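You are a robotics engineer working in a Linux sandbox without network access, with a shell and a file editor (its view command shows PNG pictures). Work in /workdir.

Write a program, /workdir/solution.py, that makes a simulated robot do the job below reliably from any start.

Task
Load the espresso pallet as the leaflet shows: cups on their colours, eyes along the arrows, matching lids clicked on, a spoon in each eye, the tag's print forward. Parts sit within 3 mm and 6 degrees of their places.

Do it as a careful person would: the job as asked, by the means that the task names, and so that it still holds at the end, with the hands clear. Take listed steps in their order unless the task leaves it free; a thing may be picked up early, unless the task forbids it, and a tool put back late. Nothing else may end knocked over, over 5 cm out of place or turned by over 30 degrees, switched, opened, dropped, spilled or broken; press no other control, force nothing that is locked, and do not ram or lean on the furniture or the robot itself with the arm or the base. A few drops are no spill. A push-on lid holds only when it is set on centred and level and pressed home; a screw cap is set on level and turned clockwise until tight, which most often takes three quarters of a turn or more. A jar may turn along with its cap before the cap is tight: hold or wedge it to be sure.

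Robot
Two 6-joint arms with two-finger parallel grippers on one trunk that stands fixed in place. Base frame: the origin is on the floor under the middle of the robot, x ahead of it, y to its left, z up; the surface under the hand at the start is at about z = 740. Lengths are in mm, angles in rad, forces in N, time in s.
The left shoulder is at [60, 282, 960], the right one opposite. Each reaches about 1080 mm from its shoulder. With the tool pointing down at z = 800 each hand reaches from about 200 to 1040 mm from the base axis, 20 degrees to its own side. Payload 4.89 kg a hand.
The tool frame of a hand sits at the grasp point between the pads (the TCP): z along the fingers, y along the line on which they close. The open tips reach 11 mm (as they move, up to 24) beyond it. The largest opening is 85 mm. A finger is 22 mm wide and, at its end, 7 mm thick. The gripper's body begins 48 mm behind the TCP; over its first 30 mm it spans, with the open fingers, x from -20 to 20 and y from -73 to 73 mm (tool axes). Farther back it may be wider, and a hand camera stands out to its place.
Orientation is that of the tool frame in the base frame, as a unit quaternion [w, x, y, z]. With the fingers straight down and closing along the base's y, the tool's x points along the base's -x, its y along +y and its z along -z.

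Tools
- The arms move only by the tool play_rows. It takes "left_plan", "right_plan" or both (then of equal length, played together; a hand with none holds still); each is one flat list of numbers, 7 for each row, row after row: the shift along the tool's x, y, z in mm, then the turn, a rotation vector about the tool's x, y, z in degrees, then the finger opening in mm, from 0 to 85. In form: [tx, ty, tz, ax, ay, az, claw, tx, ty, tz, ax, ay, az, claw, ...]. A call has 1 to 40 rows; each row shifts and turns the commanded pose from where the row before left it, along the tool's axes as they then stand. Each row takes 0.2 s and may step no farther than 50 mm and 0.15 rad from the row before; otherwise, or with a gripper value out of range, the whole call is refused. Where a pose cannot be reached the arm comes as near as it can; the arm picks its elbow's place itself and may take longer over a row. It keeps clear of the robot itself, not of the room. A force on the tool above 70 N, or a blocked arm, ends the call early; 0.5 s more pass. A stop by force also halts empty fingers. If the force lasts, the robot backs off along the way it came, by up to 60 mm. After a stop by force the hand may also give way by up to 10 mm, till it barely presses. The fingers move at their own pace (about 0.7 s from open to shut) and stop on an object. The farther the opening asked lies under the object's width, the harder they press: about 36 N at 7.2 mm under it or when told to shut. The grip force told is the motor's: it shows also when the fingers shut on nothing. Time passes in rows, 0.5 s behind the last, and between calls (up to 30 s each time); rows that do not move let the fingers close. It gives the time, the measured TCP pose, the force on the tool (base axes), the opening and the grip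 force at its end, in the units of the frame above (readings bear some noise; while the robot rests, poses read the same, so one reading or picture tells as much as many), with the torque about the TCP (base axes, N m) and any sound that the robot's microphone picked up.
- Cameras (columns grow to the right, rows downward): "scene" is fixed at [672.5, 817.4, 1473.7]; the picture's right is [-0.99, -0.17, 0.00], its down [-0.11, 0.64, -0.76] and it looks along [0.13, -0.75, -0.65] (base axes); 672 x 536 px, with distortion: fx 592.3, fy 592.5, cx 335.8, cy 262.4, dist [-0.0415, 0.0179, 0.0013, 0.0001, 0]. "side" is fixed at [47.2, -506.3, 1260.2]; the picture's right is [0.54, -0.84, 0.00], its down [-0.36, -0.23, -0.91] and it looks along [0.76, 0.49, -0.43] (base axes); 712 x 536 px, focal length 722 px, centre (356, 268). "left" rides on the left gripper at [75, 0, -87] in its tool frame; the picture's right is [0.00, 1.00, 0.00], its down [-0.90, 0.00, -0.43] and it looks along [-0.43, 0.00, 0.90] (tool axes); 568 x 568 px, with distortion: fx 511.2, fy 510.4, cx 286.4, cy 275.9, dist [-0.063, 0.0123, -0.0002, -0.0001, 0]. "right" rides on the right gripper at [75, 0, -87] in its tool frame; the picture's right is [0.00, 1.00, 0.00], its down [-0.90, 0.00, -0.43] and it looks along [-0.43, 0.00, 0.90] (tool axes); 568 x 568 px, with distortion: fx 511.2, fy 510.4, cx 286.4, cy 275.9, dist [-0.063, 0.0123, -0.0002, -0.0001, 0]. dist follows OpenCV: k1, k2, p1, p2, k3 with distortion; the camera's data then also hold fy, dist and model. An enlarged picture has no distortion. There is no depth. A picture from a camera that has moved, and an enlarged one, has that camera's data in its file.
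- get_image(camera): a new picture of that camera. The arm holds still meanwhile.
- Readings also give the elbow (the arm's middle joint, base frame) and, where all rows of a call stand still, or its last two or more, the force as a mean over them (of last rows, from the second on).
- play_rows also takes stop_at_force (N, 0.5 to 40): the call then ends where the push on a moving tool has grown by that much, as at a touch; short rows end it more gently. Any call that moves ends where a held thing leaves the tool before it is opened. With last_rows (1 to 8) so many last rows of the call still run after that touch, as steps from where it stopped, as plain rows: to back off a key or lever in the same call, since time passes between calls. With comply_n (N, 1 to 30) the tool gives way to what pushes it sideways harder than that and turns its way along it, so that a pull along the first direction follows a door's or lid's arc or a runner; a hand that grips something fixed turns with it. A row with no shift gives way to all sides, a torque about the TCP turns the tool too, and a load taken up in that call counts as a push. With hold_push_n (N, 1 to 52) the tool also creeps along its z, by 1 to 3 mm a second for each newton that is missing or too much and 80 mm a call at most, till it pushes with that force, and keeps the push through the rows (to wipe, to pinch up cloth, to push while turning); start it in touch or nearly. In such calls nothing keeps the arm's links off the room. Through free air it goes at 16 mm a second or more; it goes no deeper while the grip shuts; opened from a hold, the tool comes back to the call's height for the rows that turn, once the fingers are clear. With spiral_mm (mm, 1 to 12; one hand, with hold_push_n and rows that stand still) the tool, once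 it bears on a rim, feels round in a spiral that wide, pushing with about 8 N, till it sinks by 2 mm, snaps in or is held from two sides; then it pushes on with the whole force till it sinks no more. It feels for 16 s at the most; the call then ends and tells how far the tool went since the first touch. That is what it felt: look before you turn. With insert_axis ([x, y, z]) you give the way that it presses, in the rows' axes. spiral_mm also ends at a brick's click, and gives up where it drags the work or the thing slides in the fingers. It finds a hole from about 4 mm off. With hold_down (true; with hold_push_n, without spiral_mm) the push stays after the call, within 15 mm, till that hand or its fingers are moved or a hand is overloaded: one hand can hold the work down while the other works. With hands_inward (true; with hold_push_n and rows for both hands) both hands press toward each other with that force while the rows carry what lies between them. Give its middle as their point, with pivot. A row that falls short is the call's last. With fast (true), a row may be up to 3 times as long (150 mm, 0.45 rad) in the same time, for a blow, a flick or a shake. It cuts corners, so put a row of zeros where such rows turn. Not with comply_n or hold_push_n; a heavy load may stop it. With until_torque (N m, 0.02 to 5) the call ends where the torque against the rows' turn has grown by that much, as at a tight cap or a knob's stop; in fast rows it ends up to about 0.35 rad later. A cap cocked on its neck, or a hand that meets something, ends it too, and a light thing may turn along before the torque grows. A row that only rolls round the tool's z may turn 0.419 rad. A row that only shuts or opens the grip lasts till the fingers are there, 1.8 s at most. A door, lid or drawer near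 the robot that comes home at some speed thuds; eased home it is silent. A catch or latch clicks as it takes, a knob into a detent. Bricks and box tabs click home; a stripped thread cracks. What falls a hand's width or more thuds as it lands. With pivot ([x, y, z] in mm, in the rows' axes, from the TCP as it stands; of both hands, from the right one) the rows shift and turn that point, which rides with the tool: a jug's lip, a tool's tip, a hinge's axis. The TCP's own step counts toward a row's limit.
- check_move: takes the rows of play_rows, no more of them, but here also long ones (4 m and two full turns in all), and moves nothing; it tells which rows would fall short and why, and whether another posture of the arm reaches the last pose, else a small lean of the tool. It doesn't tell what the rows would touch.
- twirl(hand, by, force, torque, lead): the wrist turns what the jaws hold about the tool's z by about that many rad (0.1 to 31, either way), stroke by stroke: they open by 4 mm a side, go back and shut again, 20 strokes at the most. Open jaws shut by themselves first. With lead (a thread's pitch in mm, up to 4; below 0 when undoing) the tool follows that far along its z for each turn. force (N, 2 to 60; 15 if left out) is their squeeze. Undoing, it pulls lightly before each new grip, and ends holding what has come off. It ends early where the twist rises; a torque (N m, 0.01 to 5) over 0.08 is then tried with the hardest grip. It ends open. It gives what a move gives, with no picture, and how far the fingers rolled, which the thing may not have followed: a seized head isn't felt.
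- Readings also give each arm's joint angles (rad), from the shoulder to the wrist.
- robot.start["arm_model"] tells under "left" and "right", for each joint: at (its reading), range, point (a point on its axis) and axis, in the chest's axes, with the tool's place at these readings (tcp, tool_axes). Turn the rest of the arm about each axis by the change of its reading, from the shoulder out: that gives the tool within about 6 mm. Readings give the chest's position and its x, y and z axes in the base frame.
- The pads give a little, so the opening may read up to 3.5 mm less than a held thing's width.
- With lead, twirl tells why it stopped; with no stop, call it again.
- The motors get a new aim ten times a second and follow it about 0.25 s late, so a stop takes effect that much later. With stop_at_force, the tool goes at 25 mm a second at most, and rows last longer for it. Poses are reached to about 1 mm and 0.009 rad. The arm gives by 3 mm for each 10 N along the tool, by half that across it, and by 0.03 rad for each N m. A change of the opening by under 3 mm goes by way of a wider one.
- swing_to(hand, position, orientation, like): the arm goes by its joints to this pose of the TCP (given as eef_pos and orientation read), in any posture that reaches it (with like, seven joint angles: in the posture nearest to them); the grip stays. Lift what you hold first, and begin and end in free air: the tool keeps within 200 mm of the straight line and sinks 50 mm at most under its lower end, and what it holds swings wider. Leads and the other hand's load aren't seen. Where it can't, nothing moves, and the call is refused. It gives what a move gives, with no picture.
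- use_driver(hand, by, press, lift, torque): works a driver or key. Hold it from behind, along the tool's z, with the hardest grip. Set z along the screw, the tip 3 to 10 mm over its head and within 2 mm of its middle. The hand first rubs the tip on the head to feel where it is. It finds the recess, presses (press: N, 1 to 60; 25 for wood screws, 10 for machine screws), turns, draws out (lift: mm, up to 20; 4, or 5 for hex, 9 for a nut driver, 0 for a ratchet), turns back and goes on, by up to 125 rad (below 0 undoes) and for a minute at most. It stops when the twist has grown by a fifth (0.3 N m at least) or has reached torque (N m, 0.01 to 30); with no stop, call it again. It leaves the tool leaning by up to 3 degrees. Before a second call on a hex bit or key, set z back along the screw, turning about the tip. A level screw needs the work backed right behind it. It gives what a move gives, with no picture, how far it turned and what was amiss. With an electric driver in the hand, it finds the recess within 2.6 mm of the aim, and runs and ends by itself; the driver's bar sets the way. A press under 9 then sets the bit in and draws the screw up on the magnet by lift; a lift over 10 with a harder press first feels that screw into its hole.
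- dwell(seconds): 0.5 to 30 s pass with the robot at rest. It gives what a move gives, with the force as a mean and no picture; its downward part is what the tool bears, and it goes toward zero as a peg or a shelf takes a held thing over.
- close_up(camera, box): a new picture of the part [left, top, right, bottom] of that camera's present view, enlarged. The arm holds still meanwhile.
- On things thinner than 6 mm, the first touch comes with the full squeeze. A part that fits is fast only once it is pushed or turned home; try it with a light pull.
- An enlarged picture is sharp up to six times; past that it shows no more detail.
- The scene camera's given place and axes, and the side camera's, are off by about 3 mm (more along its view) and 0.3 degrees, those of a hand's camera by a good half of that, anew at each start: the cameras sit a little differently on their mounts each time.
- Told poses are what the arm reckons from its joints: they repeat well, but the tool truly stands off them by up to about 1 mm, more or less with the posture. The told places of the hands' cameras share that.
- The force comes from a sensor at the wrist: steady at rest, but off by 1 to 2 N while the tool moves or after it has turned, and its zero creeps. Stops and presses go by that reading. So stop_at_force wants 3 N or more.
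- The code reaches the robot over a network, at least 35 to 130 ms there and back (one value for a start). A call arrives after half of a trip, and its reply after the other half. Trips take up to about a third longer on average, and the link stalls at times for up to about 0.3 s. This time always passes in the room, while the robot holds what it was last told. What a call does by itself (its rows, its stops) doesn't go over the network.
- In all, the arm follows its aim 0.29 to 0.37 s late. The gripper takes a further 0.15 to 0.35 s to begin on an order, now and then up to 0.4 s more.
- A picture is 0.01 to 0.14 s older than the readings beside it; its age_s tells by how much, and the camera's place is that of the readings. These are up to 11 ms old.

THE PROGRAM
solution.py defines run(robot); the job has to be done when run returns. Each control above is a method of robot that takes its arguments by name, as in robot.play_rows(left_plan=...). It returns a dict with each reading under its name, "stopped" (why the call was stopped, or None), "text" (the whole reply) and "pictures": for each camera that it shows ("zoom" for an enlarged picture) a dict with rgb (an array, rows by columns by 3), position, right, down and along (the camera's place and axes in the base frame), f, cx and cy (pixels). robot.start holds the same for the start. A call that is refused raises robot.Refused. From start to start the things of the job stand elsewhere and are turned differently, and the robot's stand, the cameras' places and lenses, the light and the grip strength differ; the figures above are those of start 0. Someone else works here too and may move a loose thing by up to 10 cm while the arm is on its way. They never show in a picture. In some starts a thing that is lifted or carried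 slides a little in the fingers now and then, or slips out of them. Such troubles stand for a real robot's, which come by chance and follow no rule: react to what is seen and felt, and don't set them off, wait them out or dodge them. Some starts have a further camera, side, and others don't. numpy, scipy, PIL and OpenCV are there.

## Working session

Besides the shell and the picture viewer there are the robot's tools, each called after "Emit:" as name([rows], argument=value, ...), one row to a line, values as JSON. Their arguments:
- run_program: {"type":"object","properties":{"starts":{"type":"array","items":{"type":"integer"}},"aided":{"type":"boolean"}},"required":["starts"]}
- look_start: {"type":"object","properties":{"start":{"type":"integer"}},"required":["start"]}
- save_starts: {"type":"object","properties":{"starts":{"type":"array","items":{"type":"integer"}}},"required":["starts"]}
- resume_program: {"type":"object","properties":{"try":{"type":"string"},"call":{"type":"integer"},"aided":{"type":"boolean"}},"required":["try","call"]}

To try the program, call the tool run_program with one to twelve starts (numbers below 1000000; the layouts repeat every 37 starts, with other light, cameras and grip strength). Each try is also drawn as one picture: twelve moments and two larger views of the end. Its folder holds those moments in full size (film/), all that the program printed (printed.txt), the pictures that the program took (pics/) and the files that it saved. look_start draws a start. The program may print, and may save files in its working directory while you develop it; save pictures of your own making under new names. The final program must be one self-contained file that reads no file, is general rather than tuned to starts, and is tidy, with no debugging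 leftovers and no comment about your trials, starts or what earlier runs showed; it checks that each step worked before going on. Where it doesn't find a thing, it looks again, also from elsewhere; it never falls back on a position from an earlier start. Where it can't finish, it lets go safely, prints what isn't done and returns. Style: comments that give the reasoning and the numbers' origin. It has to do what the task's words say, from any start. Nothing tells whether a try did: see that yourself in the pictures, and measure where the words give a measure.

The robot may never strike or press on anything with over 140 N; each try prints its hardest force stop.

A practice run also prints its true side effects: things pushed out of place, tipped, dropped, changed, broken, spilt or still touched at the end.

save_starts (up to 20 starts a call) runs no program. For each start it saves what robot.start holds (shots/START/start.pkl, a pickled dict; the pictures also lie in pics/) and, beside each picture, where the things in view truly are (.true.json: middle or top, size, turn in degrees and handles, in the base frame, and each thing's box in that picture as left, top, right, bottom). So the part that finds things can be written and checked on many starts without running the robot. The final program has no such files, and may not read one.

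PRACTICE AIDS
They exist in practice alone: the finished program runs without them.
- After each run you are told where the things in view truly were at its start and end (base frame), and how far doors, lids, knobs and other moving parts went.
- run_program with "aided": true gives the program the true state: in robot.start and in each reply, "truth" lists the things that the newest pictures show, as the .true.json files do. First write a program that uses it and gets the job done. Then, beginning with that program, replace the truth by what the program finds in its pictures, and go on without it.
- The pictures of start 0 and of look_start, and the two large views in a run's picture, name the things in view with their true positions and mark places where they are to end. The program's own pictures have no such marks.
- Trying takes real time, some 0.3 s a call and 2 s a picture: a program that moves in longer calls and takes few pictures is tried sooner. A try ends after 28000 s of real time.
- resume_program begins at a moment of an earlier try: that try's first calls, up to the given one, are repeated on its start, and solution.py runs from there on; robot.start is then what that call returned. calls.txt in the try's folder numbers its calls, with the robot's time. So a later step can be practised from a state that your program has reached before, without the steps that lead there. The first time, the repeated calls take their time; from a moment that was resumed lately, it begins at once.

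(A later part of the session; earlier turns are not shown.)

```bash
cd /workdir && cat dev/p4_finding.py
```

```text
# ---------------------------------------------------------------- finding things

def camera_mount(picture):
    """How well a hand camera's picture shows the open fingertips, and how it sits by that."""
    view = View(picture)
    # Rounded corners put the outline this far from the tips as a true camera sees them.
    bias = shift(-0.9, 0.1, 0.3)
    # A camera may be 5 mm off its told place; from that far, a fit catches on the pads' edges.
    starts = [view.told @ pose(step) @ inv(CAMERA) @ bias
              for step in grid([0], [0, -3, 3], [0, -5, 5])]
    found, share, _ = max((fit(view, tips_outline, start, [5, 5, 5, 0, 0, 0], 5)
                           for start in starts), key=lambda result: result[1])
    return share, inv(CAMERA) @ bias @ inv(found) @ view.told


def marked(view, colour):
    """1 where a pixel bears the colour, 0 where not. Warm light tints the table up to 0.2."""
    return np.clip((view.tint(colour) - 0.22) / 0.2, 0, 1)


def find_pallet(view):
    """Look for the four green rings and the slot in a plan of the table, then fit the outline."""
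    step, xs, ys = 2, np.arange(450, 1200, 2), np.arange(-450, 450, 2)
    points = grid(xs, ys, [PLATE_HEIGHT + RING_HEIGHT / 2])
    pixels = view.project(points).reshape(len(xs), len(ys), 2).astype(np.float32)
    plan = cv2.remap(marked(view, "green"), pixels, None, cv2.INTER_LINEAR)
    span = np.arange(-120, 121, step)
    best = 0.35, None
    for yaw in range(-30, 31, 3):
        p = apply(turn(Z, -yaw), grid(span, span, [5]))
        green = SLOT.distance(p) < 0
        for centre in RINGS.values():
            green |= np.abs(length(p[:, :2] - centre) - RING_RADII[1] + 2) < 4
        # All of the pattern green scores 1; green beside it, as of a cloth, counts against.
        pattern = green / green.sum() - 2 * ~green / (~green).sum()
        scores = cv2.matchTemplate(plan, np.float32(pattern).reshape(len(span), -1), cv2.TM_CCORR)
        i, j = np.unravel_index(scores.argmax(), scores.shape)
        if scores[i, j] > best[0]:
            best = scores[i, j], shift(xs[i] + 120, ys[j] + 120, PLATE_HEIGHT) @ turn(Z, yaw)
    if best[1] is None:
        return None
    found, share, count = fit(view, pallet_outline, best[1], [6, 6, 0, 0, 0, 3], 7, own=PALLET)
    return found if share > 0.5 and count > 100 else None


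def find_leaflet(view, bench):
    """Try places for the stand behind the board and fit the white sheet's outline from there."""
    def brightness_step(frame):
        points, _, outward, _ = visible_edges(view, leaflet_outline, frame, (), ())
        inner, outer = (view.colours(apply(frame, points + d * outward)).min(1) for d in (-8, 8))
        return np.minimum(np.log((inner + 0.02) / (outer + 0.02)), 0.4).sum()

    places = [bench.pallet @ shift(x, y, TABLE_TOP) @ turn(Z, yaw) for x in range(140, 330, 12)
              for y in range(-120, 121, 12) for yaw in range(-16, 17, 4)]
    fits = [fit(view, leaflet_outline, place, [15, 15, 0, 0, 0, 4], 16)
            for place in sorted(places, key=brightness_step)[-3:]]
    found, share, _ = max(fits, key=lambda result: result[1] * result[2])
    return found if share > 0.45 else None


def grown(mask, pixels):
    size = 2 * int(round(pixels)) + 1
    return cv2.dilate(mask, cv2.getStructuringElement(cv2.MORPH_ELLIPSE, (size, size)))


def silhouette(view, kind, frame, corner, size):
    """Where in a window a cup or lid shows its colour, and where there should be none of it."""
    def filled(*points):
        canvas = np.zeros(size, np.uint8)
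        paint(canvas, view.project(apply(frame, np.vstack(points))) - corner, 1)
        return canvas

    body = either = filled(SHAPES[kind][0].corners())
    weights = body
    if kind == "cup":
        low, high = (circle(CUP_BODY.radius(z), z, 24) for z in BAND)
        foot, rim = circle(CUP_FOOT, 0, 24), circle(CUP_RIM, CUP_HEIGHT, 24)
        eye = apply(inv(frame), view.eye) - CUP_HEIGHT * Z
        if eye[2] > 0:
            # The inside is grey. Seen from within 40 degrees of the axis the glossy wall pales
            # as well, and little but the thin rim keeps its colour.
            inside = filled(circle(CUP_RIM - CUP_WALL, CUP_HEIGHT, 24))
            either = (body & ~filled(low, rim) | filled(high, rim)) & ~inside
            weights = np.maximum(either * np.clip((angle(eye, Z) - 22) / 18, 0, 1),
                                 filled(rim) & ~inside)
        else:
            weights = either = body & ~filled(foot, high) | filled(foot, low)
    # Blur spreads colour by a pixel or two, and the pose is only a guess.
    scale = view.scale(frame[:3, 3])
    blank = grown(body, 2 + 7 * scale) & ~grown(either, 1.5 + 1.2 * scale)
    return weights.astype(np.float32), blank.astype(np.float32)


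def window(image, centre, half):
    move = np.float32([[1, 0, half - centre[0]], [0, 1, half - centre[1]]])
    return cv2.warpAffine(image, move, (2 * half + 1,) * 2)


def best_spot(view, scores, frame, middle):
    """The best of the scores for shifts in the picture, and the pose moved on its level by that."""
    row, column = np.unravel_index(scores.argmax(), scores.shape)
    pixel = view.project(middle) + (column, row) - len(scores) // 2
    return scores[row, column], pose(view.on_level(pixel, middle[2]) - middle) @ frame


def best_overlap(view, part, frame, hidden, play):
    """How well the colour's pixels fill a pose's silhouette, and the pose moved to the best spot.

    The silhouette may move by play pixels. A full match scores 1; colour beside it counts against.
    """
    middle = apply(frame, MIDDLES[part.kind])
    half = int(min(50 * view.scale(middle), 250))
    centre = np.round(view.project(middle))
    colour, blank = silhouette(view, part.kind, frame, centre - half, (2 * half + 1,) * 2)
    seen = window(1 - hidden, centre, half + play)
    found = window(marked(view, part.colour), centre, half + play) * seen
    scores = ((cv2.matchTemplate(grown(found, view.scale(middle)), colour, cv2.TM_CCORR)
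               - 2 * cv2.matchTemplate(found, blank, cv2.TM_CCORR))
              / (0.7 * cv2.matchTemplate(seen, colour, cv2.TM_CCORR) + 0.3 * colour.sum() + 1))
    return best_spot(view, scores, frame, middle)


# A cup stands either way up, lies on its wall (which slopes by 7 degrees) or leans on its eye.
ATTITUDES = {"cup": [[np.eye(4)], [turn(X, 180)]]
             + [[turn(Z, yaw) @ turn(Y, lean) @ turn(Z, roll) for yaw in ALL_ROUND]
                for lean, roll in ((83, 180), (57, 0))],
             "lid": [[np.eye(4)]]}


def refit(view, part, frame, doubt, reach, others=(), axes=None):
    """Fit a part's outline: its pose, and the share of the outline that was found."""
    own = SHAPES[part.kind][:None if part.eye_seen else 1]
    # The lid's creases are about 1 mm apart and blur into one below 2 pixels to the millimetre.
    detail = lid_creases if part.kind == "lid" and view.scale(frame[:3, 3]) > 2 else None
    found, share, count = fit(view, part_outline(part, frame), frame, doubt, reach,
                              MIDDLES[part.kind], own, others, axes, detail)
    if part.kind in ("cup", "lid"):
        # The outline is round, so any turn about the part's own axis is no more than drift.
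        found = pose(found[:3, 3], aligned(frame, found[:3, 2])[:3, :3])
    return found, share * min(count / (25 if part.kind == "spoon" else 40), 1)


def settle(view, bench, part, frame, others):
    """Fit a cup or lid. Unless it sits on some other thing, what lies below gives its height."""
    if bench.gap_below(part.kind, frame) > 5:
        return refit(view, part, frame, [2, 2, 1.5, 3, 3, 3], 4, others)
    middle = MIDDLES[part.kind]
    frame, _ = refit(view, part, frame, [8, 8, 4, 8, 8, 8], 6, others)
    way = unit(apply(frame, middle) - view.eye)
    leaning = frame
    for _ in range(2):
        leaning, share = refit(view, part, bench.set_down(part.kind, leaning, way),
                               [4, 4, 0.5, 4, 4, 4], 2, others)
    leaning = bench.set_down(part.kind, leaning, way)
    lean = min(tilt(leaning), 180 - tilt(leaning))
    if lean > 20:
        return leaning, share
    level = bench.set_down(part.kind, aligned(frame, np.sign(frame[2, 2]) * Z, middle), way)
    level, level_share = refit(view, part, level, [4, 4, 0, 0, 0, 0], 3, others)
    # A slight lean needs an edge to lean on; elsewhere only a clearly better fit speaks for it.
    foot = apply(leaning, circle(SHAPES[part.kind][0].radii[0] + 2, 0, 16))
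    handicap = -0.03 if np.ptp(bench.level(foot)) > 0 else 0.12
    if lean > 4 and share > level_share + handicap:
        return leaning, share
    return level, level_share


def sureness(view, part, frame, share, others):
    """From 0 to 1: how well both the outline and the colour bear out a pose."""
    hidden = view.cover(view.fingers + [solid for solid in others if length(
        solid.centre - view.eye) < length(apply(frame, MIDDLES[part.kind]) - view.eye)])
    return share * max(best_overlap(view, part, frame, hidden.astype(np.float32), 1)[0], 0)


def explain(view, bench, part, point, play):
    """The pose near a point that best explains the colour there, and how sure it is."""
    others = bench.fittings + bench.loose_solids(part)
    hidden = view.cover(view.fingers).astype(np.float32)
    way, best = unit(point - view.eye), (0.0, None)
    for family in ATTITUDES[part.kind]:
        frames = [bench.set_down(part.kind, pose(point) @ attitude @ inv(pose(MIDDLES[part.kind])),
                                 way) for attitude in family]
        score, frame = max((best_overlap(view, part, frame, hidden, play) for frame in frames),
                           key=lambda match: match[0])
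        if score > 0.35:
            frame = bench.set_down(part.kind, frame, way)
            frame, share = settle(view, bench, part, frame, others)
            best = max(best, (sureness(view, part, frame, share, others), frame),
                       key=lambda find: find[0])
    return best


def spot(view, bench, colour):
    """Search a picture for this colour's cup and lid: a list of (sureness, part, pose)."""
    seen = (marked(view, colour) * (1 - view.cover(view.fingers)) > 0.5).astype(np.uint8)
    level = bench.pallet[2, 3]
    # Growing the patches joins a cup's two halves across its 8 mm band.
    count, labels = cv2.connectedComponents(
        grown(seen, min(5 * view.scale(view.on_level(view.centre, level)), 25)))
    finds = []
    for label in range(1, count):
        pixels = np.argwhere((labels == label) & (seen > 0))[:, ::-1]
        point = view.on_level(pixels.mean(0), level)
        scale = view.scale(point)
        extent = np.ptp(pixels, axis=0).max()
        # An arrow, 26 mm long, is too small for a part; and the leaflet only shows parts.
        if (extent < 32 * scale or bench.floors[0].distance(point) > 80
                or any(solid.hides(point[None], view.eye)[0] for solid in bench.stand())):
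            continue
        play = int(max(extent / 2, 30 * scale))
        rivals = [(part, *explain(view, bench, part, point, play))
                  for part in (bench.cups[colour], bench.lids[colour])]
        part, sure, frame = max(rivals, key=lambda rival: rival[1])
        if sure > 0:
            # Half a lid may pass for a cup, and a place that proved empty gives way to others.
            whole = view.shows(apply(frame, MIDDLES[part.kind]), border=20 * scale)[0]
            refuted = part.missed is not None and length(frame[:3, 3] - part.missed) < 20
            finds.append((sure * (1 if whole and not refuted else 0.7), part, frame))
    return finds


def turn_to_eye(view, frame, others, yaws=range(0, 360, 3)):
    """Turn a cup about its axis till its eye lies on the picture's edges; tell if it was seen.

    Missing edges count against a turn, so an eye that shows nowhere is taken to be hidden.
    """
    own, reach = SHAPES["cup"], max(1.6 * view.scale(frame[:3, 3]), 2.5)
    evidence = []
    for yaw in yaws:
        share, count = support(view, eye_outline, frame @ turn(Z, yaw), own, others, reach)
        evidence.append((share - 0.42) * count)
    frame = frame @ turn(Z, yaws[int(np.argmax(evidence))])
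    found, share, count = fit(view, eye_outline, frame, [0.2, 0.2, 0.4, 0, 0, 4], 1.5,
                              own=own, others=others, axes=frame)
    return frame @ turn(Z, heading(inv(frame) @ found)), share > 0.6 and count >= 12


def other_way_up(view, frame, others):
    """Whether a lid lies the other way up than this: only its top has a dot, a third as bright."""
    slant = angle(apply(inv(frame), view.eye), Z)
    facing = frame if slant < 90 else frame @ UPTURN["lid"]
    around, span = apply(facing, circle(9, LID_DOT, 12)), np.arange(-3, 3.1, 0.5)
    if 55 < slant < 125 or not view.shows(around, others).all():
        return False
    darkest = view.colours(apply(facing, grid(span, span, [LID_DOT]))).max(1).min()
    return (darkest < 0.6 * np.median(view.colours(around).max(1))) != (slant < 90)


def spot_on_cups(view, bench, lid):
    """The pose of a lid that lies on one of the cups, or None."""
    others = bench.obstacles(lid)
    for cup in bench.cups.values():
        if cup.frame is not None and tilt(cup.frame) < 10:
            frame, share = refit(view, lid, cup.frame @ shift(0, 0, LID_SEAT + 3),
                                 [5, 5, 3, 8, 8, 0], 7, others)
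            if share > 0.5 and not other_way_up(view, frame, others):
                return frame
    return None


def fit_lidded(view, cup, lid, others):
    """The pose of a cup in its ring with its lid on, and whether its eye was seen.

    The lid hides most of the cup, so the lid gives the place and the eye the turn.
    """
    seat = cup.frame @ shift(0, 0, LID_SEAT)
    frame, share = refit(view, lid, seat, [2, 2, 1, 0, 0, 0], 4, others)
    if share < 0.4:
        return cup.frame, False
    return turn_to_eye(view, frame @ shift(0, 0, -LID_SEAT), others + lid.solids(frame),
                       np.arange(-15, 15.1, 1.5))


def fit_pallet(view, bench, others):
    """The pallet as this view has it. Errors of arm and camera cancel in one view."""
    found, share, count = fit(view, pallet_outline, bench.pallet, [2, 2, 0, 0, 0, 0.15], 3,
                              own=PALLET, others=others)
    return found if share > 0.4 and count >= 25 else bench.pallet


def seat_error(view, bench, part):
    """What takes a view's errors out of a placed part's pose: it is measured against its seat."""
    if part.kind in ("cup", "tag"):
        return bench.pallet @ inv(fit_pallet(view, bench, bench.loose_solids()))
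    cup, lid = bench.cups[part.colour], bench.lids[part.colour]
    return cup.frame @ inv(fit_lidded(view, cup, lid, bench.obstacles(cup, lid))[0])


def see_eye(view, bench, colour, more=()):
    """The pose of a lidded cup, refined so as to suit its eye rather than its lid."""
    cup, lid = bench.cups[colour], bench.lids[colour]
    others = bench.obstacles(cup, lid) + list(more)
    frame, seen = fit_lidded(view, cup, lid, others)
    found, _, _ = fit(view, eye_outline, frame, [0.4, 0.4, 0, 0, 0, 1], 0.8,
                      own=SHAPES["cup"], others=others + lid.solids())
    return found if seen else frame, seen


def in_slot(view, bench, spoon, frame, more=()):
    """A spoon's pose moved to where this view has the holder or the eye that goes with it."""
    place = min((bench.pallet @ place for place in SPOON_PLACES),
                key=lambda place: length((place - frame)[:3, 3]))
    if length((place - frame)[:3, 3]) < 10:
        slot, share, _ = fit(view, holder_outline, place, [1.5, 1.5, 0.5, 0, 0, 0.3], 2,
                             others=bench.loose_solids() + list(more))
        slot = slot if share > 0.5 else place
    else:
        place, = bench.goals(spoon)
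        slot = see_eye(view, bench, spoon.colour, more)[0] @ SPOON_SEAT
    return slot @ turn(Z, heading(inv(place) @ frame))


def see_tag(view, bench):
    """Fit the standing tag. The pallet's slot is so wide that it may tip by 8 degrees in it."""
    tag, others = bench.tag, bench.obstacles(bench.tag)
    if bench.misfit(tag)[0] > 10:
        return refit(view, tag, tag.frame, [1.5, 1.5, 0.5, 1, 1, 2], 3, others)
    # It tips about the slot's half height.
    pivot, slot = 5 * Z, fit_pallet(view, bench, bench.loose_solids()) @ SLOT_PLACE
    fits = [fit(view, tag_outline, slot @ pose(pivot) @ turn(Y, lean) @ pose(-pivot),
                [0.6, 1.2, 0.3, 0.5, 2, 1.5], 2, pivot, others=others) for lean in (0, -8, 8)]
    return max(fits, key=lambda result: result[1])[:2]


# ---------------------------------------------------------------- finding what has fallen

# A spoon lies on a face or, tipped 7 degrees by its bowl, on its edge. The tag lies or stands.
FALLEN = {"spoon": [turn(X, 88), turn(X, 83) @ turn(Z, 90)], "tag": [turn(Y, 90), np.eye(4)]}


def strange_edges(view, bench, part):
    """The directions of all edges that the known bench doesn't explain, as doubled angles.

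    Doubling makes light on dark and dark on light the same: steel shows as either.
    """
    root = np.sqrt(view.image + 0.01)
    slope = (cv2.Sobel(root, -1, 1, 0) + 1j * cv2.Sobel(root, -1, 0, 1)) / 4
    field = (slope ** 2).sum(-1)
    field /= np.abs(field) + 0.03 ** 2
    known = view.cover(view.fingers + bench.fittings + bench.stand() + bench.loose_solids(part))
    for floor in bench.floors:
        for points, *_ in box_edges(floor, view.eye, "any", 10):
            ahead = points[view.local(points)[:, 2] > 50]
            cv2.polylines(known, [np.int32(view.project(ahead))], False, 1)
    scale = view.scale(view.on_level(view.centre, bench.pallet[2, 3]))
    field *= 1 - grown(known, 2 * scale)
    return cv2.GaussianBlur(np.float32(np.dstack([field.real, field.imag])), (0, 0), 0.6 * scale)


def best_edges(view, field, part, frame, play):
    """As best_overlap, for a part without a colour: how well its outline lies along the edges.

    An edge that runs on past the part's ends is a shadow's or the table's, and counts against.
    """
    middle = apply(frame, MIDDLES[part.kind])
    half, centre = int(105 * view.scale(middle)), np.round(view.project(middle))
    edges = part_outline(part, frame)(apply(inv(frame), view.eye))
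    points, tangents = (np.vstack([edge[k] for edge in edges]) for k in range(2))
    pattern = np.zeros((2 * half + 1, 2 * half + 1, 2), np.float32)
    for step, weight in ((0, 1), (-62, -0.5), (62, -0.5)):
        placed = frame @ pose(step * (Z if part.kind == "spoon" else Y))
        pixels = view.project(apply(placed, points))
        along = unit(view.project(apply(placed, points + 0.2 * tangents)) - pixels) @ (1, 1j)
        doubled = -weight * along ** 2 / len(along)
        columns, rows = np.clip(np.round(pixels - centre + half).astype(int), 0, 2 * half).T
        np.add.at(pattern, (rows, columns), np.column_stack([doubled.real, doubled.imag]))
    scores = cv2.matchTemplate(window(field, centre, half + int(play * view.scale(middle))),
                               pattern, cv2.TM_CCORR)
    return best_spot(view, scores, frame, middle)


def spot_fallen(view, bench, part, points):
    """Search 50 mm round each point for a spoon or the tag: how sure the best find is, its pose."""
    field, middle = strange_edges(view, bench, part), MIDDLES[part.kind]
    others, best = bench.obstacles(part), (0.0, None)
    for point in points:
        for attitude in FALLEN[part.kind]:
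            height = bench.level(point) - apply(attitude, skin(part.kind) - middle)[:, 2].min()
            frames = [shift(*point[:2], height) @ turn(Z, yaw) @ attitude @ inv(pose(middle))
                      for yaw in range(0, 360 if part.kind == "spoon" else 180, 6)]
            score, frame = max((best_edges(view, field, part, frame, 50) for frame in frames),
                               key=lambda match: match[0])
            if score > 0.15:
                frame, share = refit(view, part, frame, [4, 4, 8, 10, 10, 6], 3, others)
                sure = share * best_edges(view, field, part, frame, 1)[0]
                best = max(best, (sure, frame), key=lambda find: find[0])
    return best


def refind_fallen(view, bench, part):
    """Fit a fallen part anew. The last picture left its distance and its slope open."""
    field, others = strange_edges(view, bench, part), bench.obstacles(part)
    sight = aligned(np.eye(4), part.middle() - part.seen_from)
    finds = []
    for farther in (0, -8, 8, -18, 18):
        for roll in (0, 90, 270) if part.kind == "spoon" else (0,):
            start = pose(farther * sight[:3, 2]) @ part.frame @ turn(Z, roll)
            frame, share = refit(view, part, start, [1, 1, 6, 10, 10, 2], 5, others, sight)
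            # Nothing lies under the table's top or the board's; the plate stands on feet.
            middle = apply(frame, MIDDLES[part.kind])
            if all(floor.distance(middle) > -3 for floor in bench.floors[:2]):
                finds.append((share * best_edges(view, field, part, frame, 1)[0], frame))
    return max(finds, key=lambda find: find[0], default=(0.0, None))


def read_tag(view, frame):
    """A fallen tag's pose with its faces and its top told apart by the print.

    The upper line is the longer one. A tag that shows its blank back has fallen forward.
    """
    if apply(inv(frame), view.eye)[0] > 0:
        frame = frame @ turn(Z, 180)
    points = grid([-1.5], np.arange(-21, 21.1, 0.5), np.arange(4, 32.1, 0.5))
    grey = view.colours(apply(frame, points)).min(1)
    ink = grey > 1.25 * np.median(grey) + 0.05
    ends = ink & (np.abs(points[:, 1]) > 13)
    if ends.mean() > 0.012 and 0.04 < ink.mean() < 0.35:
        upright = points[ends, 2].mean() > points[ink, 2].mean()
    else:
        frame = frame @ turn(Z, 180)
        upright = frame[2, 2] > frame[0, 2] / 2
    return frame if upright else frame @ UPTURN["tag"]


def see_offered(view, part, tool, grip):
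    """Fit a part in the other hand, which could hardly see how it slopes or which way it faces."""
    fingers = [solid.at(tool) for solid in finger_solids(grip.width)]
    tips = tool @ shift(0, 0, tip_depth(grip.width))
    starts = [tips @ turn(Y, slope) @ inv(tips) @ tool @ inv(grip.tool) @ turn(Z, flip)
              for slope in (0, -7, 7) for flip in ((0, 180) if part.kind == "spoon" else (0,))]
    finds = [refit(view, part, start, [1.5, 1.5, 3, 2, 5, 1], 4, fingers, tool) for start in starts]
    return max(finds, key=lambda find: find[1])


def best_side(bench, part, first_eye):
    """From which side, in degrees round it, a second look shows the most of a fallen part."""
    points, middle = apply(part.frame, skin(part.kind)), part.middle()
    azimuth = bearing(middle - SHOULDER * (1, np.sign(middle[1]), 1))

    def worth(aside):
        eye = middle + apply(turn(Z, azimuth + aside), (-110, 0, 190))
        hidden = np.any([solid.hides(points, eye) for solid in bench.obstacles(part)], 0)
        # Two lines of sight that are 25 degrees apart give the distance well enough.
        apart = min(angle(eye - middle, first_eye - middle) / 25, 1)
        return apart - 2 * hidden.mean() - abs(aside) / 500

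    return max((0, 40, -40, 80, -80), key=worth)
```

```bash
cd /workdir && cat dev/p1_geometry.py dev/p3_bench.py
```

```text
"""Load the espresso pallet in the leaflet's order.

Back cups, their lids, front cups, their lids, four spoons, the tag.

Every part is found by fitting its outline to the hand cameras' pictures. A small planner then
picks the arm and the grip that suit both ends of the move; where none does (a toppled cup, a
part at the end of the reach) the part is set down on the way and taken again. After every move
the part is looked at, and whatever is not in its place is simply moved again.

A part that slips out is searched for. A cup or lid that has landed on its head is turned over
in two steps; a fallen spoon or tag is stood up again by passing it from hand to hand.

Lengths are in mm and poses are 4 x 4 matrices. The sizes of parts, board and gripper were
measured by triangulation in enlarged pictures, those of the arms come from arm_model.
"""
import collections
import contextlib
import functools
import itertools

import cv2
import numpy as np
from scipy.spatial.transform import Rotation

X, Y, Z = np.eye(3)
ALL_ROUND = range(0, 360, 15)


# ---------------------------------------------------------------- poses and solids

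def turn(axis, degrees):
    """The pose that turns about an axis through the origin."""
    return pose(rotation=Rotation.from_rotvec(np.radians(degrees) * unit(axis)).as_matrix())


def pose(position=(0, 0, 0), rotation=None):
    result = np.eye(4)
    result[:3, 3] = position
    if rotation is not None:
        result[:3, :3] = rotation
    return result


def shift(x, y, z):
    return pose((x, y, z))


def inv(frame):
    return np.linalg.inv(frame)


def apply(frame, points):
    return np.asarray(points, float) @ frame[:3, :3].T + frame[:3, 3]


def length(vectors):
    return np.linalg.norm(vectors, axis=-1)


def unit(vectors):
    vectors = np.asarray(vectors, float)
    return vectors / np.maximum(length(vectors), 1e-9)[..., None]


def angle(a, b):
    return np.degrees(np.arccos(np.clip(unit(a) @ unit(b), -1, 1)))


def rotation_vector(frame):
    return Rotation.from_matrix(frame[:3, :3]).as_rotvec()


def rotation_angle(frame):
    return length(rotation_vector(frame))


def bearing(vector):
    return np.degrees(np.arctan2(vector[1], vector[0]))


def heading(frame):
    return bearing(frame[:3, 0])


def tilt(frame):
    return angle(frame[:3, 2], Z)


def aligned(frame, direction, about=(0, 0, 0)):
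    """The frame turned the shortest way, about its own point, till its z has this direction."""
    axis = np.cross(frame[:3, 2], direction)
    centre = pose(apply(frame, about))
    axis = axis if length(axis) > 1e-9 else frame[:3, 0]
    return centre @ turn(axis, angle(frame[:3, 2], direction)) @ inv(centre) @ frame


def blend(a, b, share):
    step = Rotation.from_rotvec(share * rotation_vector(inv(a) @ b)).as_matrix()
    return pose(a[:3, 3] + share * (b[:3, 3] - a[:3, 3]), a[:3, :3] @ step)


def circle(radius, z, count=48):
    a = np.arange(count) * 2 * np.pi / count
    return np.stack([radius * np.cos(a), radius * np.sin(a), np.full(count, float(z))], 1)


def grid(xs, ys, zs):
    return np.stack(np.meshgrid(xs, ys, zs, indexing="ij"), -1).reshape(-1, 3).astype(float)


class Solid:
    """A box (x, y and z ranges) or, with radii, a cone about z; frame places it."""

    def __init__(self, x, y, z, radii=None, frame=None):
        self.low, self.high = np.array([x, y, z], float).T
        self.radii = radii
        self.frame = np.eye(4) if frame is None else frame
        self.back = inv(self.frame)
        self.centre = apply(self.frame, (self.low + self.high) / 2)
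        self.reach = length(self.high - self.low) / 2

    def at(self, frame):
        return Solid(*zip(self.low, self.high), self.radii, frame @ self.frame)

    def radius(self, z):
        share = (z - self.low[2]) / (self.high[2] - self.low[2])
        return self.radii[0] + share * (self.radii[1] - self.radii[0])

    def distance(self, points):
        """Signed distance of each point from the surface."""
        p = apply(self.back, points)
        out = np.maximum(self.low - p, p - self.high)
        if self.radii:
            wall = self.radius(np.clip(p[..., 2], self.low[2], self.high[2]))
            out = np.stack([np.hypot(p[..., 0], p[..., 1]) - wall, out[..., 2]], -1)
        return length(np.maximum(out, 0)) + np.minimum(out.max(-1), 0)

    def hides(self, points, eye, skin=0.35):
        """Which points lie behind it; the skin keeps a solid from hiding its own edges."""
        p = apply(self.back, points)
        way = apply(self.back, eye) - p
        way[np.abs(way) < 1e-9] = 1e-9
        a, b = (self.low + skin - p) / way, (self.high - skin - p) / way
        first = np.maximum(np.minimum(a, b).max(1), 0)
        last = np.minimum(np.maximum(a, b).min(1), 1)
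        hit = first < last
        if self.radii:
            nearest = -(p[:, :2] * way[:, :2]).sum(1) / (way[:, :2] ** 2).sum(1)
            times = np.stack([first, last, np.minimum(np.maximum(nearest, first), last)])
            q = p + times[..., None] * way
            hit &= (np.hypot(q[..., 0], q[..., 1]) < self.radius(q[..., 2]) - skin).any(0)
        return hit

    def corners(self):
        if self.radii:
            points = np.vstack([circle(self.radii[0], self.low[2], 24),
                                circle(self.radii[1], self.high[2], 24)])
        else:
            points = grid(*zip(self.low, self.high))
        return apply(self.frame, points)


class Ball:
    def __init__(self, x, y, z, radius):
        self.centre, self.reach = np.array([x, y, z]), radius

    def distance(self, points):
        return length(points - self.centre) - self.reach


def cone(z, radii, frame=None):
    r = max(radii)
    return Solid((-r, r), (-r, r), z, radii, frame)


def slab(half_x, half_y, z, frame=None):
    return Solid((-half_x, half_x), (-half_y, half_y), z, None, frame)


# ---------------------------------------------------------------- the parts and the bench

# Cup: origin in the middle of its foot, x toward the eye.
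CUP_HEIGHT, CUP_FOOT, CUP_RIM, CUP_WALL = 62.0, 18.85, 26.8, 1.5
BAND = (42.0, 50.0)
EYE_SLOT, EYE_TOP = 38.2, 50.0
CUP_BODY = cone((0, CUP_HEIGHT), (CUP_FOOT, CUP_RIM))
EYE = Solid((32.3, 44), (-8.6, 8.6), (42, EYE_TOP))
EYE_NECK = Solid((24, 32.3), (-6.1, 6.1), (42, EYE_TOP))
# Lid: origin in the middle of its lower edge, which sits 54 mm up the cup once it is home.
LID_RADIUS, LID_SKIRT, LID_DOT, LID_SEAT = 29.9, 10.5, 13.8, 54.0
LID_BODY = cone((0, LID_SKIRT), (LID_RADIUS, LID_RADIUS))
LID_CROWN = cone((LID_SKIRT, 14), (26.4, 25.4))
# Spoon: origin at the handle's end, the bowl bulging toward -y. It hangs by its bowl, 44 mm up.
SPOON_HANDLE, SPOON_BOWL = slab(3, 1, (0, 44)), slab(9.5, 2.6, (44, 70))
SPOON_HANG = 44.0
# The leaflet's view from above shows every bowl with its hollow toward its cup.
SPOON_SEAT = shift(EYE_SLOT, 0, EYE_TOP - SPOON_HANG) @ turn(Z, 90)
# Tag: origin in the middle of its lower edge, the print toward -x.
TAG = slab(1.5, 25, (0, 36))
SHAPES = {"cup": [CUP_BODY, EYE, EYE_NECK], "lid": [LID_BODY, LID_CROWN],
          "spoon": [SPOON_HANDLE, SPOON_BOWL], "tag": [TAG]}
MIDDLES = {"cup": (0, 0, 31), "lid": (0, 0, 7), "spoon": (0, 0, 35), "tag": (0, 0, 18)}
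# What turns a part on its head and leaves its outline much as it was.
UPTURN = {kind: shift(0, 0, height) @ turn(X, 180)
          for kind, height in (("cup", CUP_HEIGHT), ("lid", LID_SKIRT), ("tag", TAG.high[2]))}

# Pallet: origin in the middle of the plate's top, x toward the back. Arrows point outward.
RINGS = {"blue": (56, 45), "orange": (56, -45), "red": (-34, 45), "yellow": (-34, -45)}
RING_RADII, RING_HEIGHT = (27.85, 26.55), 13.2
RING = cone((0, RING_HEIGHT), RING_RADII)
SLOT_PLACE = shift(-95, 0, 0)
SLOT = slab(6.5, 30, (0, 9.8), SLOT_PLACE)
PLATE = slab(105, 100, (-20, 0))
PALLET = [PLATE, SLOT] + [RING.at(shift(x, y, 0)) for x, y in RINGS.values()]
# The board with its holders and the table, in the pallet's frame: all are built together.
BOARD_TOP, TABLE_TOP = -20.0, -28.0
BOARD = Solid((-155, 125), (-335, 335), (TABLE_TOP, BOARD_TOP))
TABLE = Solid((-231, 560), (-700, 700), (TABLE_TOP - 40, TABLE_TOP))
SPOON_PLACES = [shift(-100, y, BOARD_TOP + 4) for y in (-130, -180, -230, -280)]
SPOON_HOLDER = slab(8.6, 5.8, (-4, SPOON_HANG))
SPOON_HOLDERS = [SPOON_HOLDER.at(place) for place in SPOON_PLACES]
TAG_PLACE = shift(-115, 220, BOARD_TOP)
TAG_HOLDER = slab(6.5, 30, (0, 9.6), TAG_PLACE)
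# The bench stands in a corner: wall and door frame to its right, shelves over its back.
ROOM = [Solid((-1500, 590), (-900, -665), (-800, 1500)),
        Solid((215, 590), (-700, 700), (605, 1500))]
# The task gives the table's top as z = 740.
PLATE_HEIGHT = 740 - TABLE_TOP
# Leaflet: origin in the middle of its lower edge; it leans back, 420 wide and 297 long.
LEAFLET_LEAN = shift(0, 0, 5) @ turn(Y, 27)
LEAFLET = Solid((0, 120), (-212, 212), (-5, 300), None, LEAFLET_LEAN)

# Hues in degrees; they move by about 4 degrees with the light.
HUES = {"red": 3, "orange": 22, "yellow": 46, "blue": 212, "green": 106}


def ring_place(colour):
    """Where this colour's cup belongs on the pallet, with its eye along the arrow."""
    x, y = RINGS[colour]
    return shift(x, y, 0) @ turn(Z, 90 * np.sign(y))


# ---------------------------------------------------------------- the hand

DOWN = pose(rotation=np.diag([-1.0, 1.0, -1.0]))
# The hand camera in the tool frame: columns are the picture's right, its down and its view.
CAMERA = shift(75, 0, -88) @ turn(Y, -25.46) @ turn(Z, 90)


def tip_depth(opening):
    """How far the tips reach beyond the TCP: they ride on 57 mm links, 24 mm out when shut."""
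    return np.sqrt(57.15 ** 2 - (opening / 2 - 5.4) ** 2) - 32.6


def finger_solids(opening):
    """Pad, finger and knuckle of both sides, in the tool frame."""
    tip, w = tip_depth(opening), opening / 2
    side = [Solid((-11, 11), (w, w + 7), (tip - 37.5, tip)),
            Solid((-9, 9), (w + 7, w + 14.5), (tip - 38, tip - 8.5)),
            Solid((-17, 17), (w, w + 33), (tip - 56, tip - 39))]
    return side + [solid.at(turn(Z, 180)) for solid in side]


# ---------------------------------------------------------------- what is known of the bench

class Part:
    """A cup, lid, spoon or the tag. Its colour is that of the cup which it belongs to."""

    def __init__(self, kind, colour=None, frame=None):
        self.kind, self.colour, self.frame = kind, colour, frame
        self.eye_seen = self.pressed = self.clicked = False
        self.tries = 0
        # Where it was lost, where the fingers last shut on nothing, and, for a fallen spoon or
        # tag, from where it was last seen.
        self.last = self.missed = self.seen_from = None

    def __str__(self):
        return f"{self.colour} {self.kind}" if self.colour else self.kind

    def solids(self, frame=None):
        frame = self.frame if frame is None else frame
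        return [] if frame is None else [solid.at(frame) for solid in SHAPES[self.kind]]

    def middle(self):
        return apply(self.frame, MIDDLES[self.kind])

    def lose(self):
        self.last, self.frame = self.middle(), None
        self.pressed = self.clicked = False


@functools.lru_cache(None)
def skin(kind, spacing=7.0):
    return np.vstack([surface_points(solid, spacing) for solid in SHAPES[kind]])


# No hand can turn a part right over. A cup is laid on its side first, resting on its eye. A lid is
# let go at 56 degrees and falls on its skirt, since its balance is at about 72. Both are let go
# as high up as it takes to keep the leaning hand's fingers and camera off the board.
HALFWAY = {"cup": [(turn(Y, 83) @ turn(Z, roll), 6) for roll in (68, -68)],
           "lid": [(turn(Y, 56) @ turn(Z, roll), 24) for roll in (0, 45, 90, 135)]}


class Bench:
    """The pallet, the leaflet and the parts. A part's frame is None while it is lost or held."""

    def __init__(self, pallet):
        self.pallet, self.leaflet = pallet, None
        # The sides and tool poses that were tried since a part was last put down.
        self.tried = []
        self.floors = [solid.at(pallet) for solid in (TABLE, BOARD, PLATE)]
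        self.fittings = [solid.at(pallet) for solid in PALLET[1:] + SPOON_HOLDERS + [TAG_HOLDER]]
        self.room = [solid.at(pallet) for solid in ROOM]
        self.cups = {colour: Part("cup", colour) for colour in RINGS}
        self.lids = {colour: Part("lid", colour) for colour in RINGS}
        # The holders stand to the right, so the nearest two serve the cups on the left.
        self.spoons = [Part("spoon", colour, pallet @ place)
                       for colour, place in zip(("blue", "red", "orange", "yellow"), SPOON_PLACES)]
        self.tag = Part("tag", None, pallet @ TAG_PLACE)
        self.parts = [*self.cups.values(), *self.lids.values(), *self.spoons, self.tag]

    def loose_solids(self, *without):
        return [solid for part in self.parts if part not in without for solid in part.solids()]

    def stand(self):
        return [] if self.leaflet is None else [LEAFLET.at(self.leaflet)]

    def obstacles(self, *without):
        return self.fittings + self.room + self.stand() + self.loose_solids(*without)

    def level(self, points):
        """The height of the table, board or plate under each point; beside them, the table's."""
        p = apply(inv(self.pallet), points)[..., :2]
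        top = np.full(p.shape[:-1], TABLE_TOP)
        for solid in (BOARD, PLATE):
            top[((p > solid.low[:2]) & (p < solid.high[:2])).all(-1)] = solid.high[2]
        return top + self.pallet[2, 3]

    def gap_below(self, kind, frame):
        points = apply(frame, skin(kind))
        return (points[:, 2] - self.level(points)).min()

    def set_down(self, kind, frame, way=-Z):
        """The pose moved along a way till the part just touches what lies below."""
        for _ in range(2):
            frame = pose(way / -way[2] * self.gap_below(kind, frame)) @ frame
        return frame

    def goals(self, part):
        """The poses in which a part is where the leaflet shows it."""
        if part.kind == "cup":
            return [self.pallet @ ring_place(part.colour)]
        if part.kind == "tag":
            return [self.pallet @ SLOT_PLACE]
        cup = self.cups[part.colour].frame
        if part.kind == "spoon":
            return [cup @ SPOON_SEAT]
        return [cup @ shift(0, 0, LID_SEAT) @ turn(Z, yaw) for yaw in ALL_ROUND]

    def misfit(self, part):
        """How far a part is from its place, in mm and degrees."""
        if part.frame is None or (part.colour and self.cups[part.colour].frame is None):
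            return np.inf, np.inf
        off = inv(self.goals(part)[0]) @ part.frame
        middle = np.array(MIDDLES[part.kind])
        # A lid is round and a spoon is turned by its slot, so of them only the lean counts.
        turned = tilt(off) if part.kind in ("lid", "spoon") else np.degrees(rotation_angle(off))
        return length(apply(off, middle) - middle), turned

    def wariness(self, side, tools):
        """The cost of tool poses that have failed more than once, so that plans turn to others."""
        repeats = sum((length(tools[..., :3, 3] - tool[:3, 3]) < 15)
                      & ((tools[..., :3, :3] * tool[:3, :3]).sum((-1, -2)) > 2.9)
                      for whose, tool in self.tried if whose == side)
        return 2.5 * np.maximum(repeats - 1, 0)

    def way_round(self, start, end):
        """Points that lead from one side of the pallet to the other in front of it."""
        a, b = apply(inv(self.pallet), [start, end])
        if min(a[1], b[1]) > 20 or max(a[1], b[1]) < -20 or abs(b[1]) < 20:
            return []
        points = [(-138, 140 * np.sign(a[1]), 0)] * int(a[0] > -120 and abs(a[1]) > 50)
        return apply(self.pallet, points + [(-138, 180 * np.sign(b[1]), 0)])

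    def way_out(self, part):
        """The shortest shift that draws a part out from under the plate, which stands on feet."""
        points = apply(inv(self.pallet) @ part.frame, skin(part.kind))
        under = points[(PLATE.distance(points) < 3) & (points[:, 2] < -10)]
        steps = [way * (np.abs(way) @ PLATE.high + 5 - (under @ way).min())
                 for way in (X, -X, Y, -Y) if len(under)]
        return self.pallet[:3, :3] @ min(steps, key=length, default=np.zeros(3))

    def free_spots(self, part):
        """Up to three level spots on each side of the pallet with room for a cup and the hand."""
        solids, spots = self.obstacles(part) + self.floors[2:], []
        for side in (1, -1):
            points = apply(self.pallet, grid(np.arange(-105, 76, 15),
                                             side * np.arange(160, 450, 15), [0]))
            points[:, 2] = self.level(points)
            even = (self.level(points[:, None] + circle(48, 0, 8)) == points[:, 2:]).all(1)
            room = np.min([solid.distance(points + 10 * Z) for solid in solids], 0) * even
            # Beyond 75 mm more room is of no use, and nearer the middle both arms reach.
            worth = np.minimum(room, 75) - 0.04 * length((points - self.pallet[:3, 3] + 100 * X))
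            worth[room < 52] = -np.inf
            for _ in range(3):
                if np.isfinite(worth.max()):
                    spots.append(points[worth.argmax()])
                    worth[length(points - spots[-1]) < 65] = -np.inf
        return spots

    def stops(self, part, frame):
        """The poses in which a part that now has this one may be set down to be gripped anew."""
        if part.kind in ("spoon", "tag"):
            places = [self.pallet @ place
                      for place in (SPOON_PLACES if part.kind == "spoon" else [TAG_PLACE])]
            taken = [other.frame[:3, 3] for other in self.spoons
                     if other is not part and other.frame is not None]
            return [place @ turn(Z, yaw) for place in places for yaw in (0, 180)
                    if all(length(place[:3, 3] - point) > 10 for point in taken)]
        attitudes = [(np.eye(4), 0)]
        if tilt(frame) > 40:
            attitudes.append((pose(rotation=frame[:3, :3]), 0))
        if tilt(frame) > (110 if part.kind == "cup" else 40):
            attitudes += HALFWAY[part.kind]
        centred = inv(pose(MIDDLES[part.kind]))
        return [shift(0, 0, height)
                @ self.set_down(part.kind, pose(spot) @ turn(Z, yaw) @ attitude @ centred)
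                for spot in self.free_spots(part) for attitude, height in attitudes
                for yaw in range(0, 360, 30)]
```

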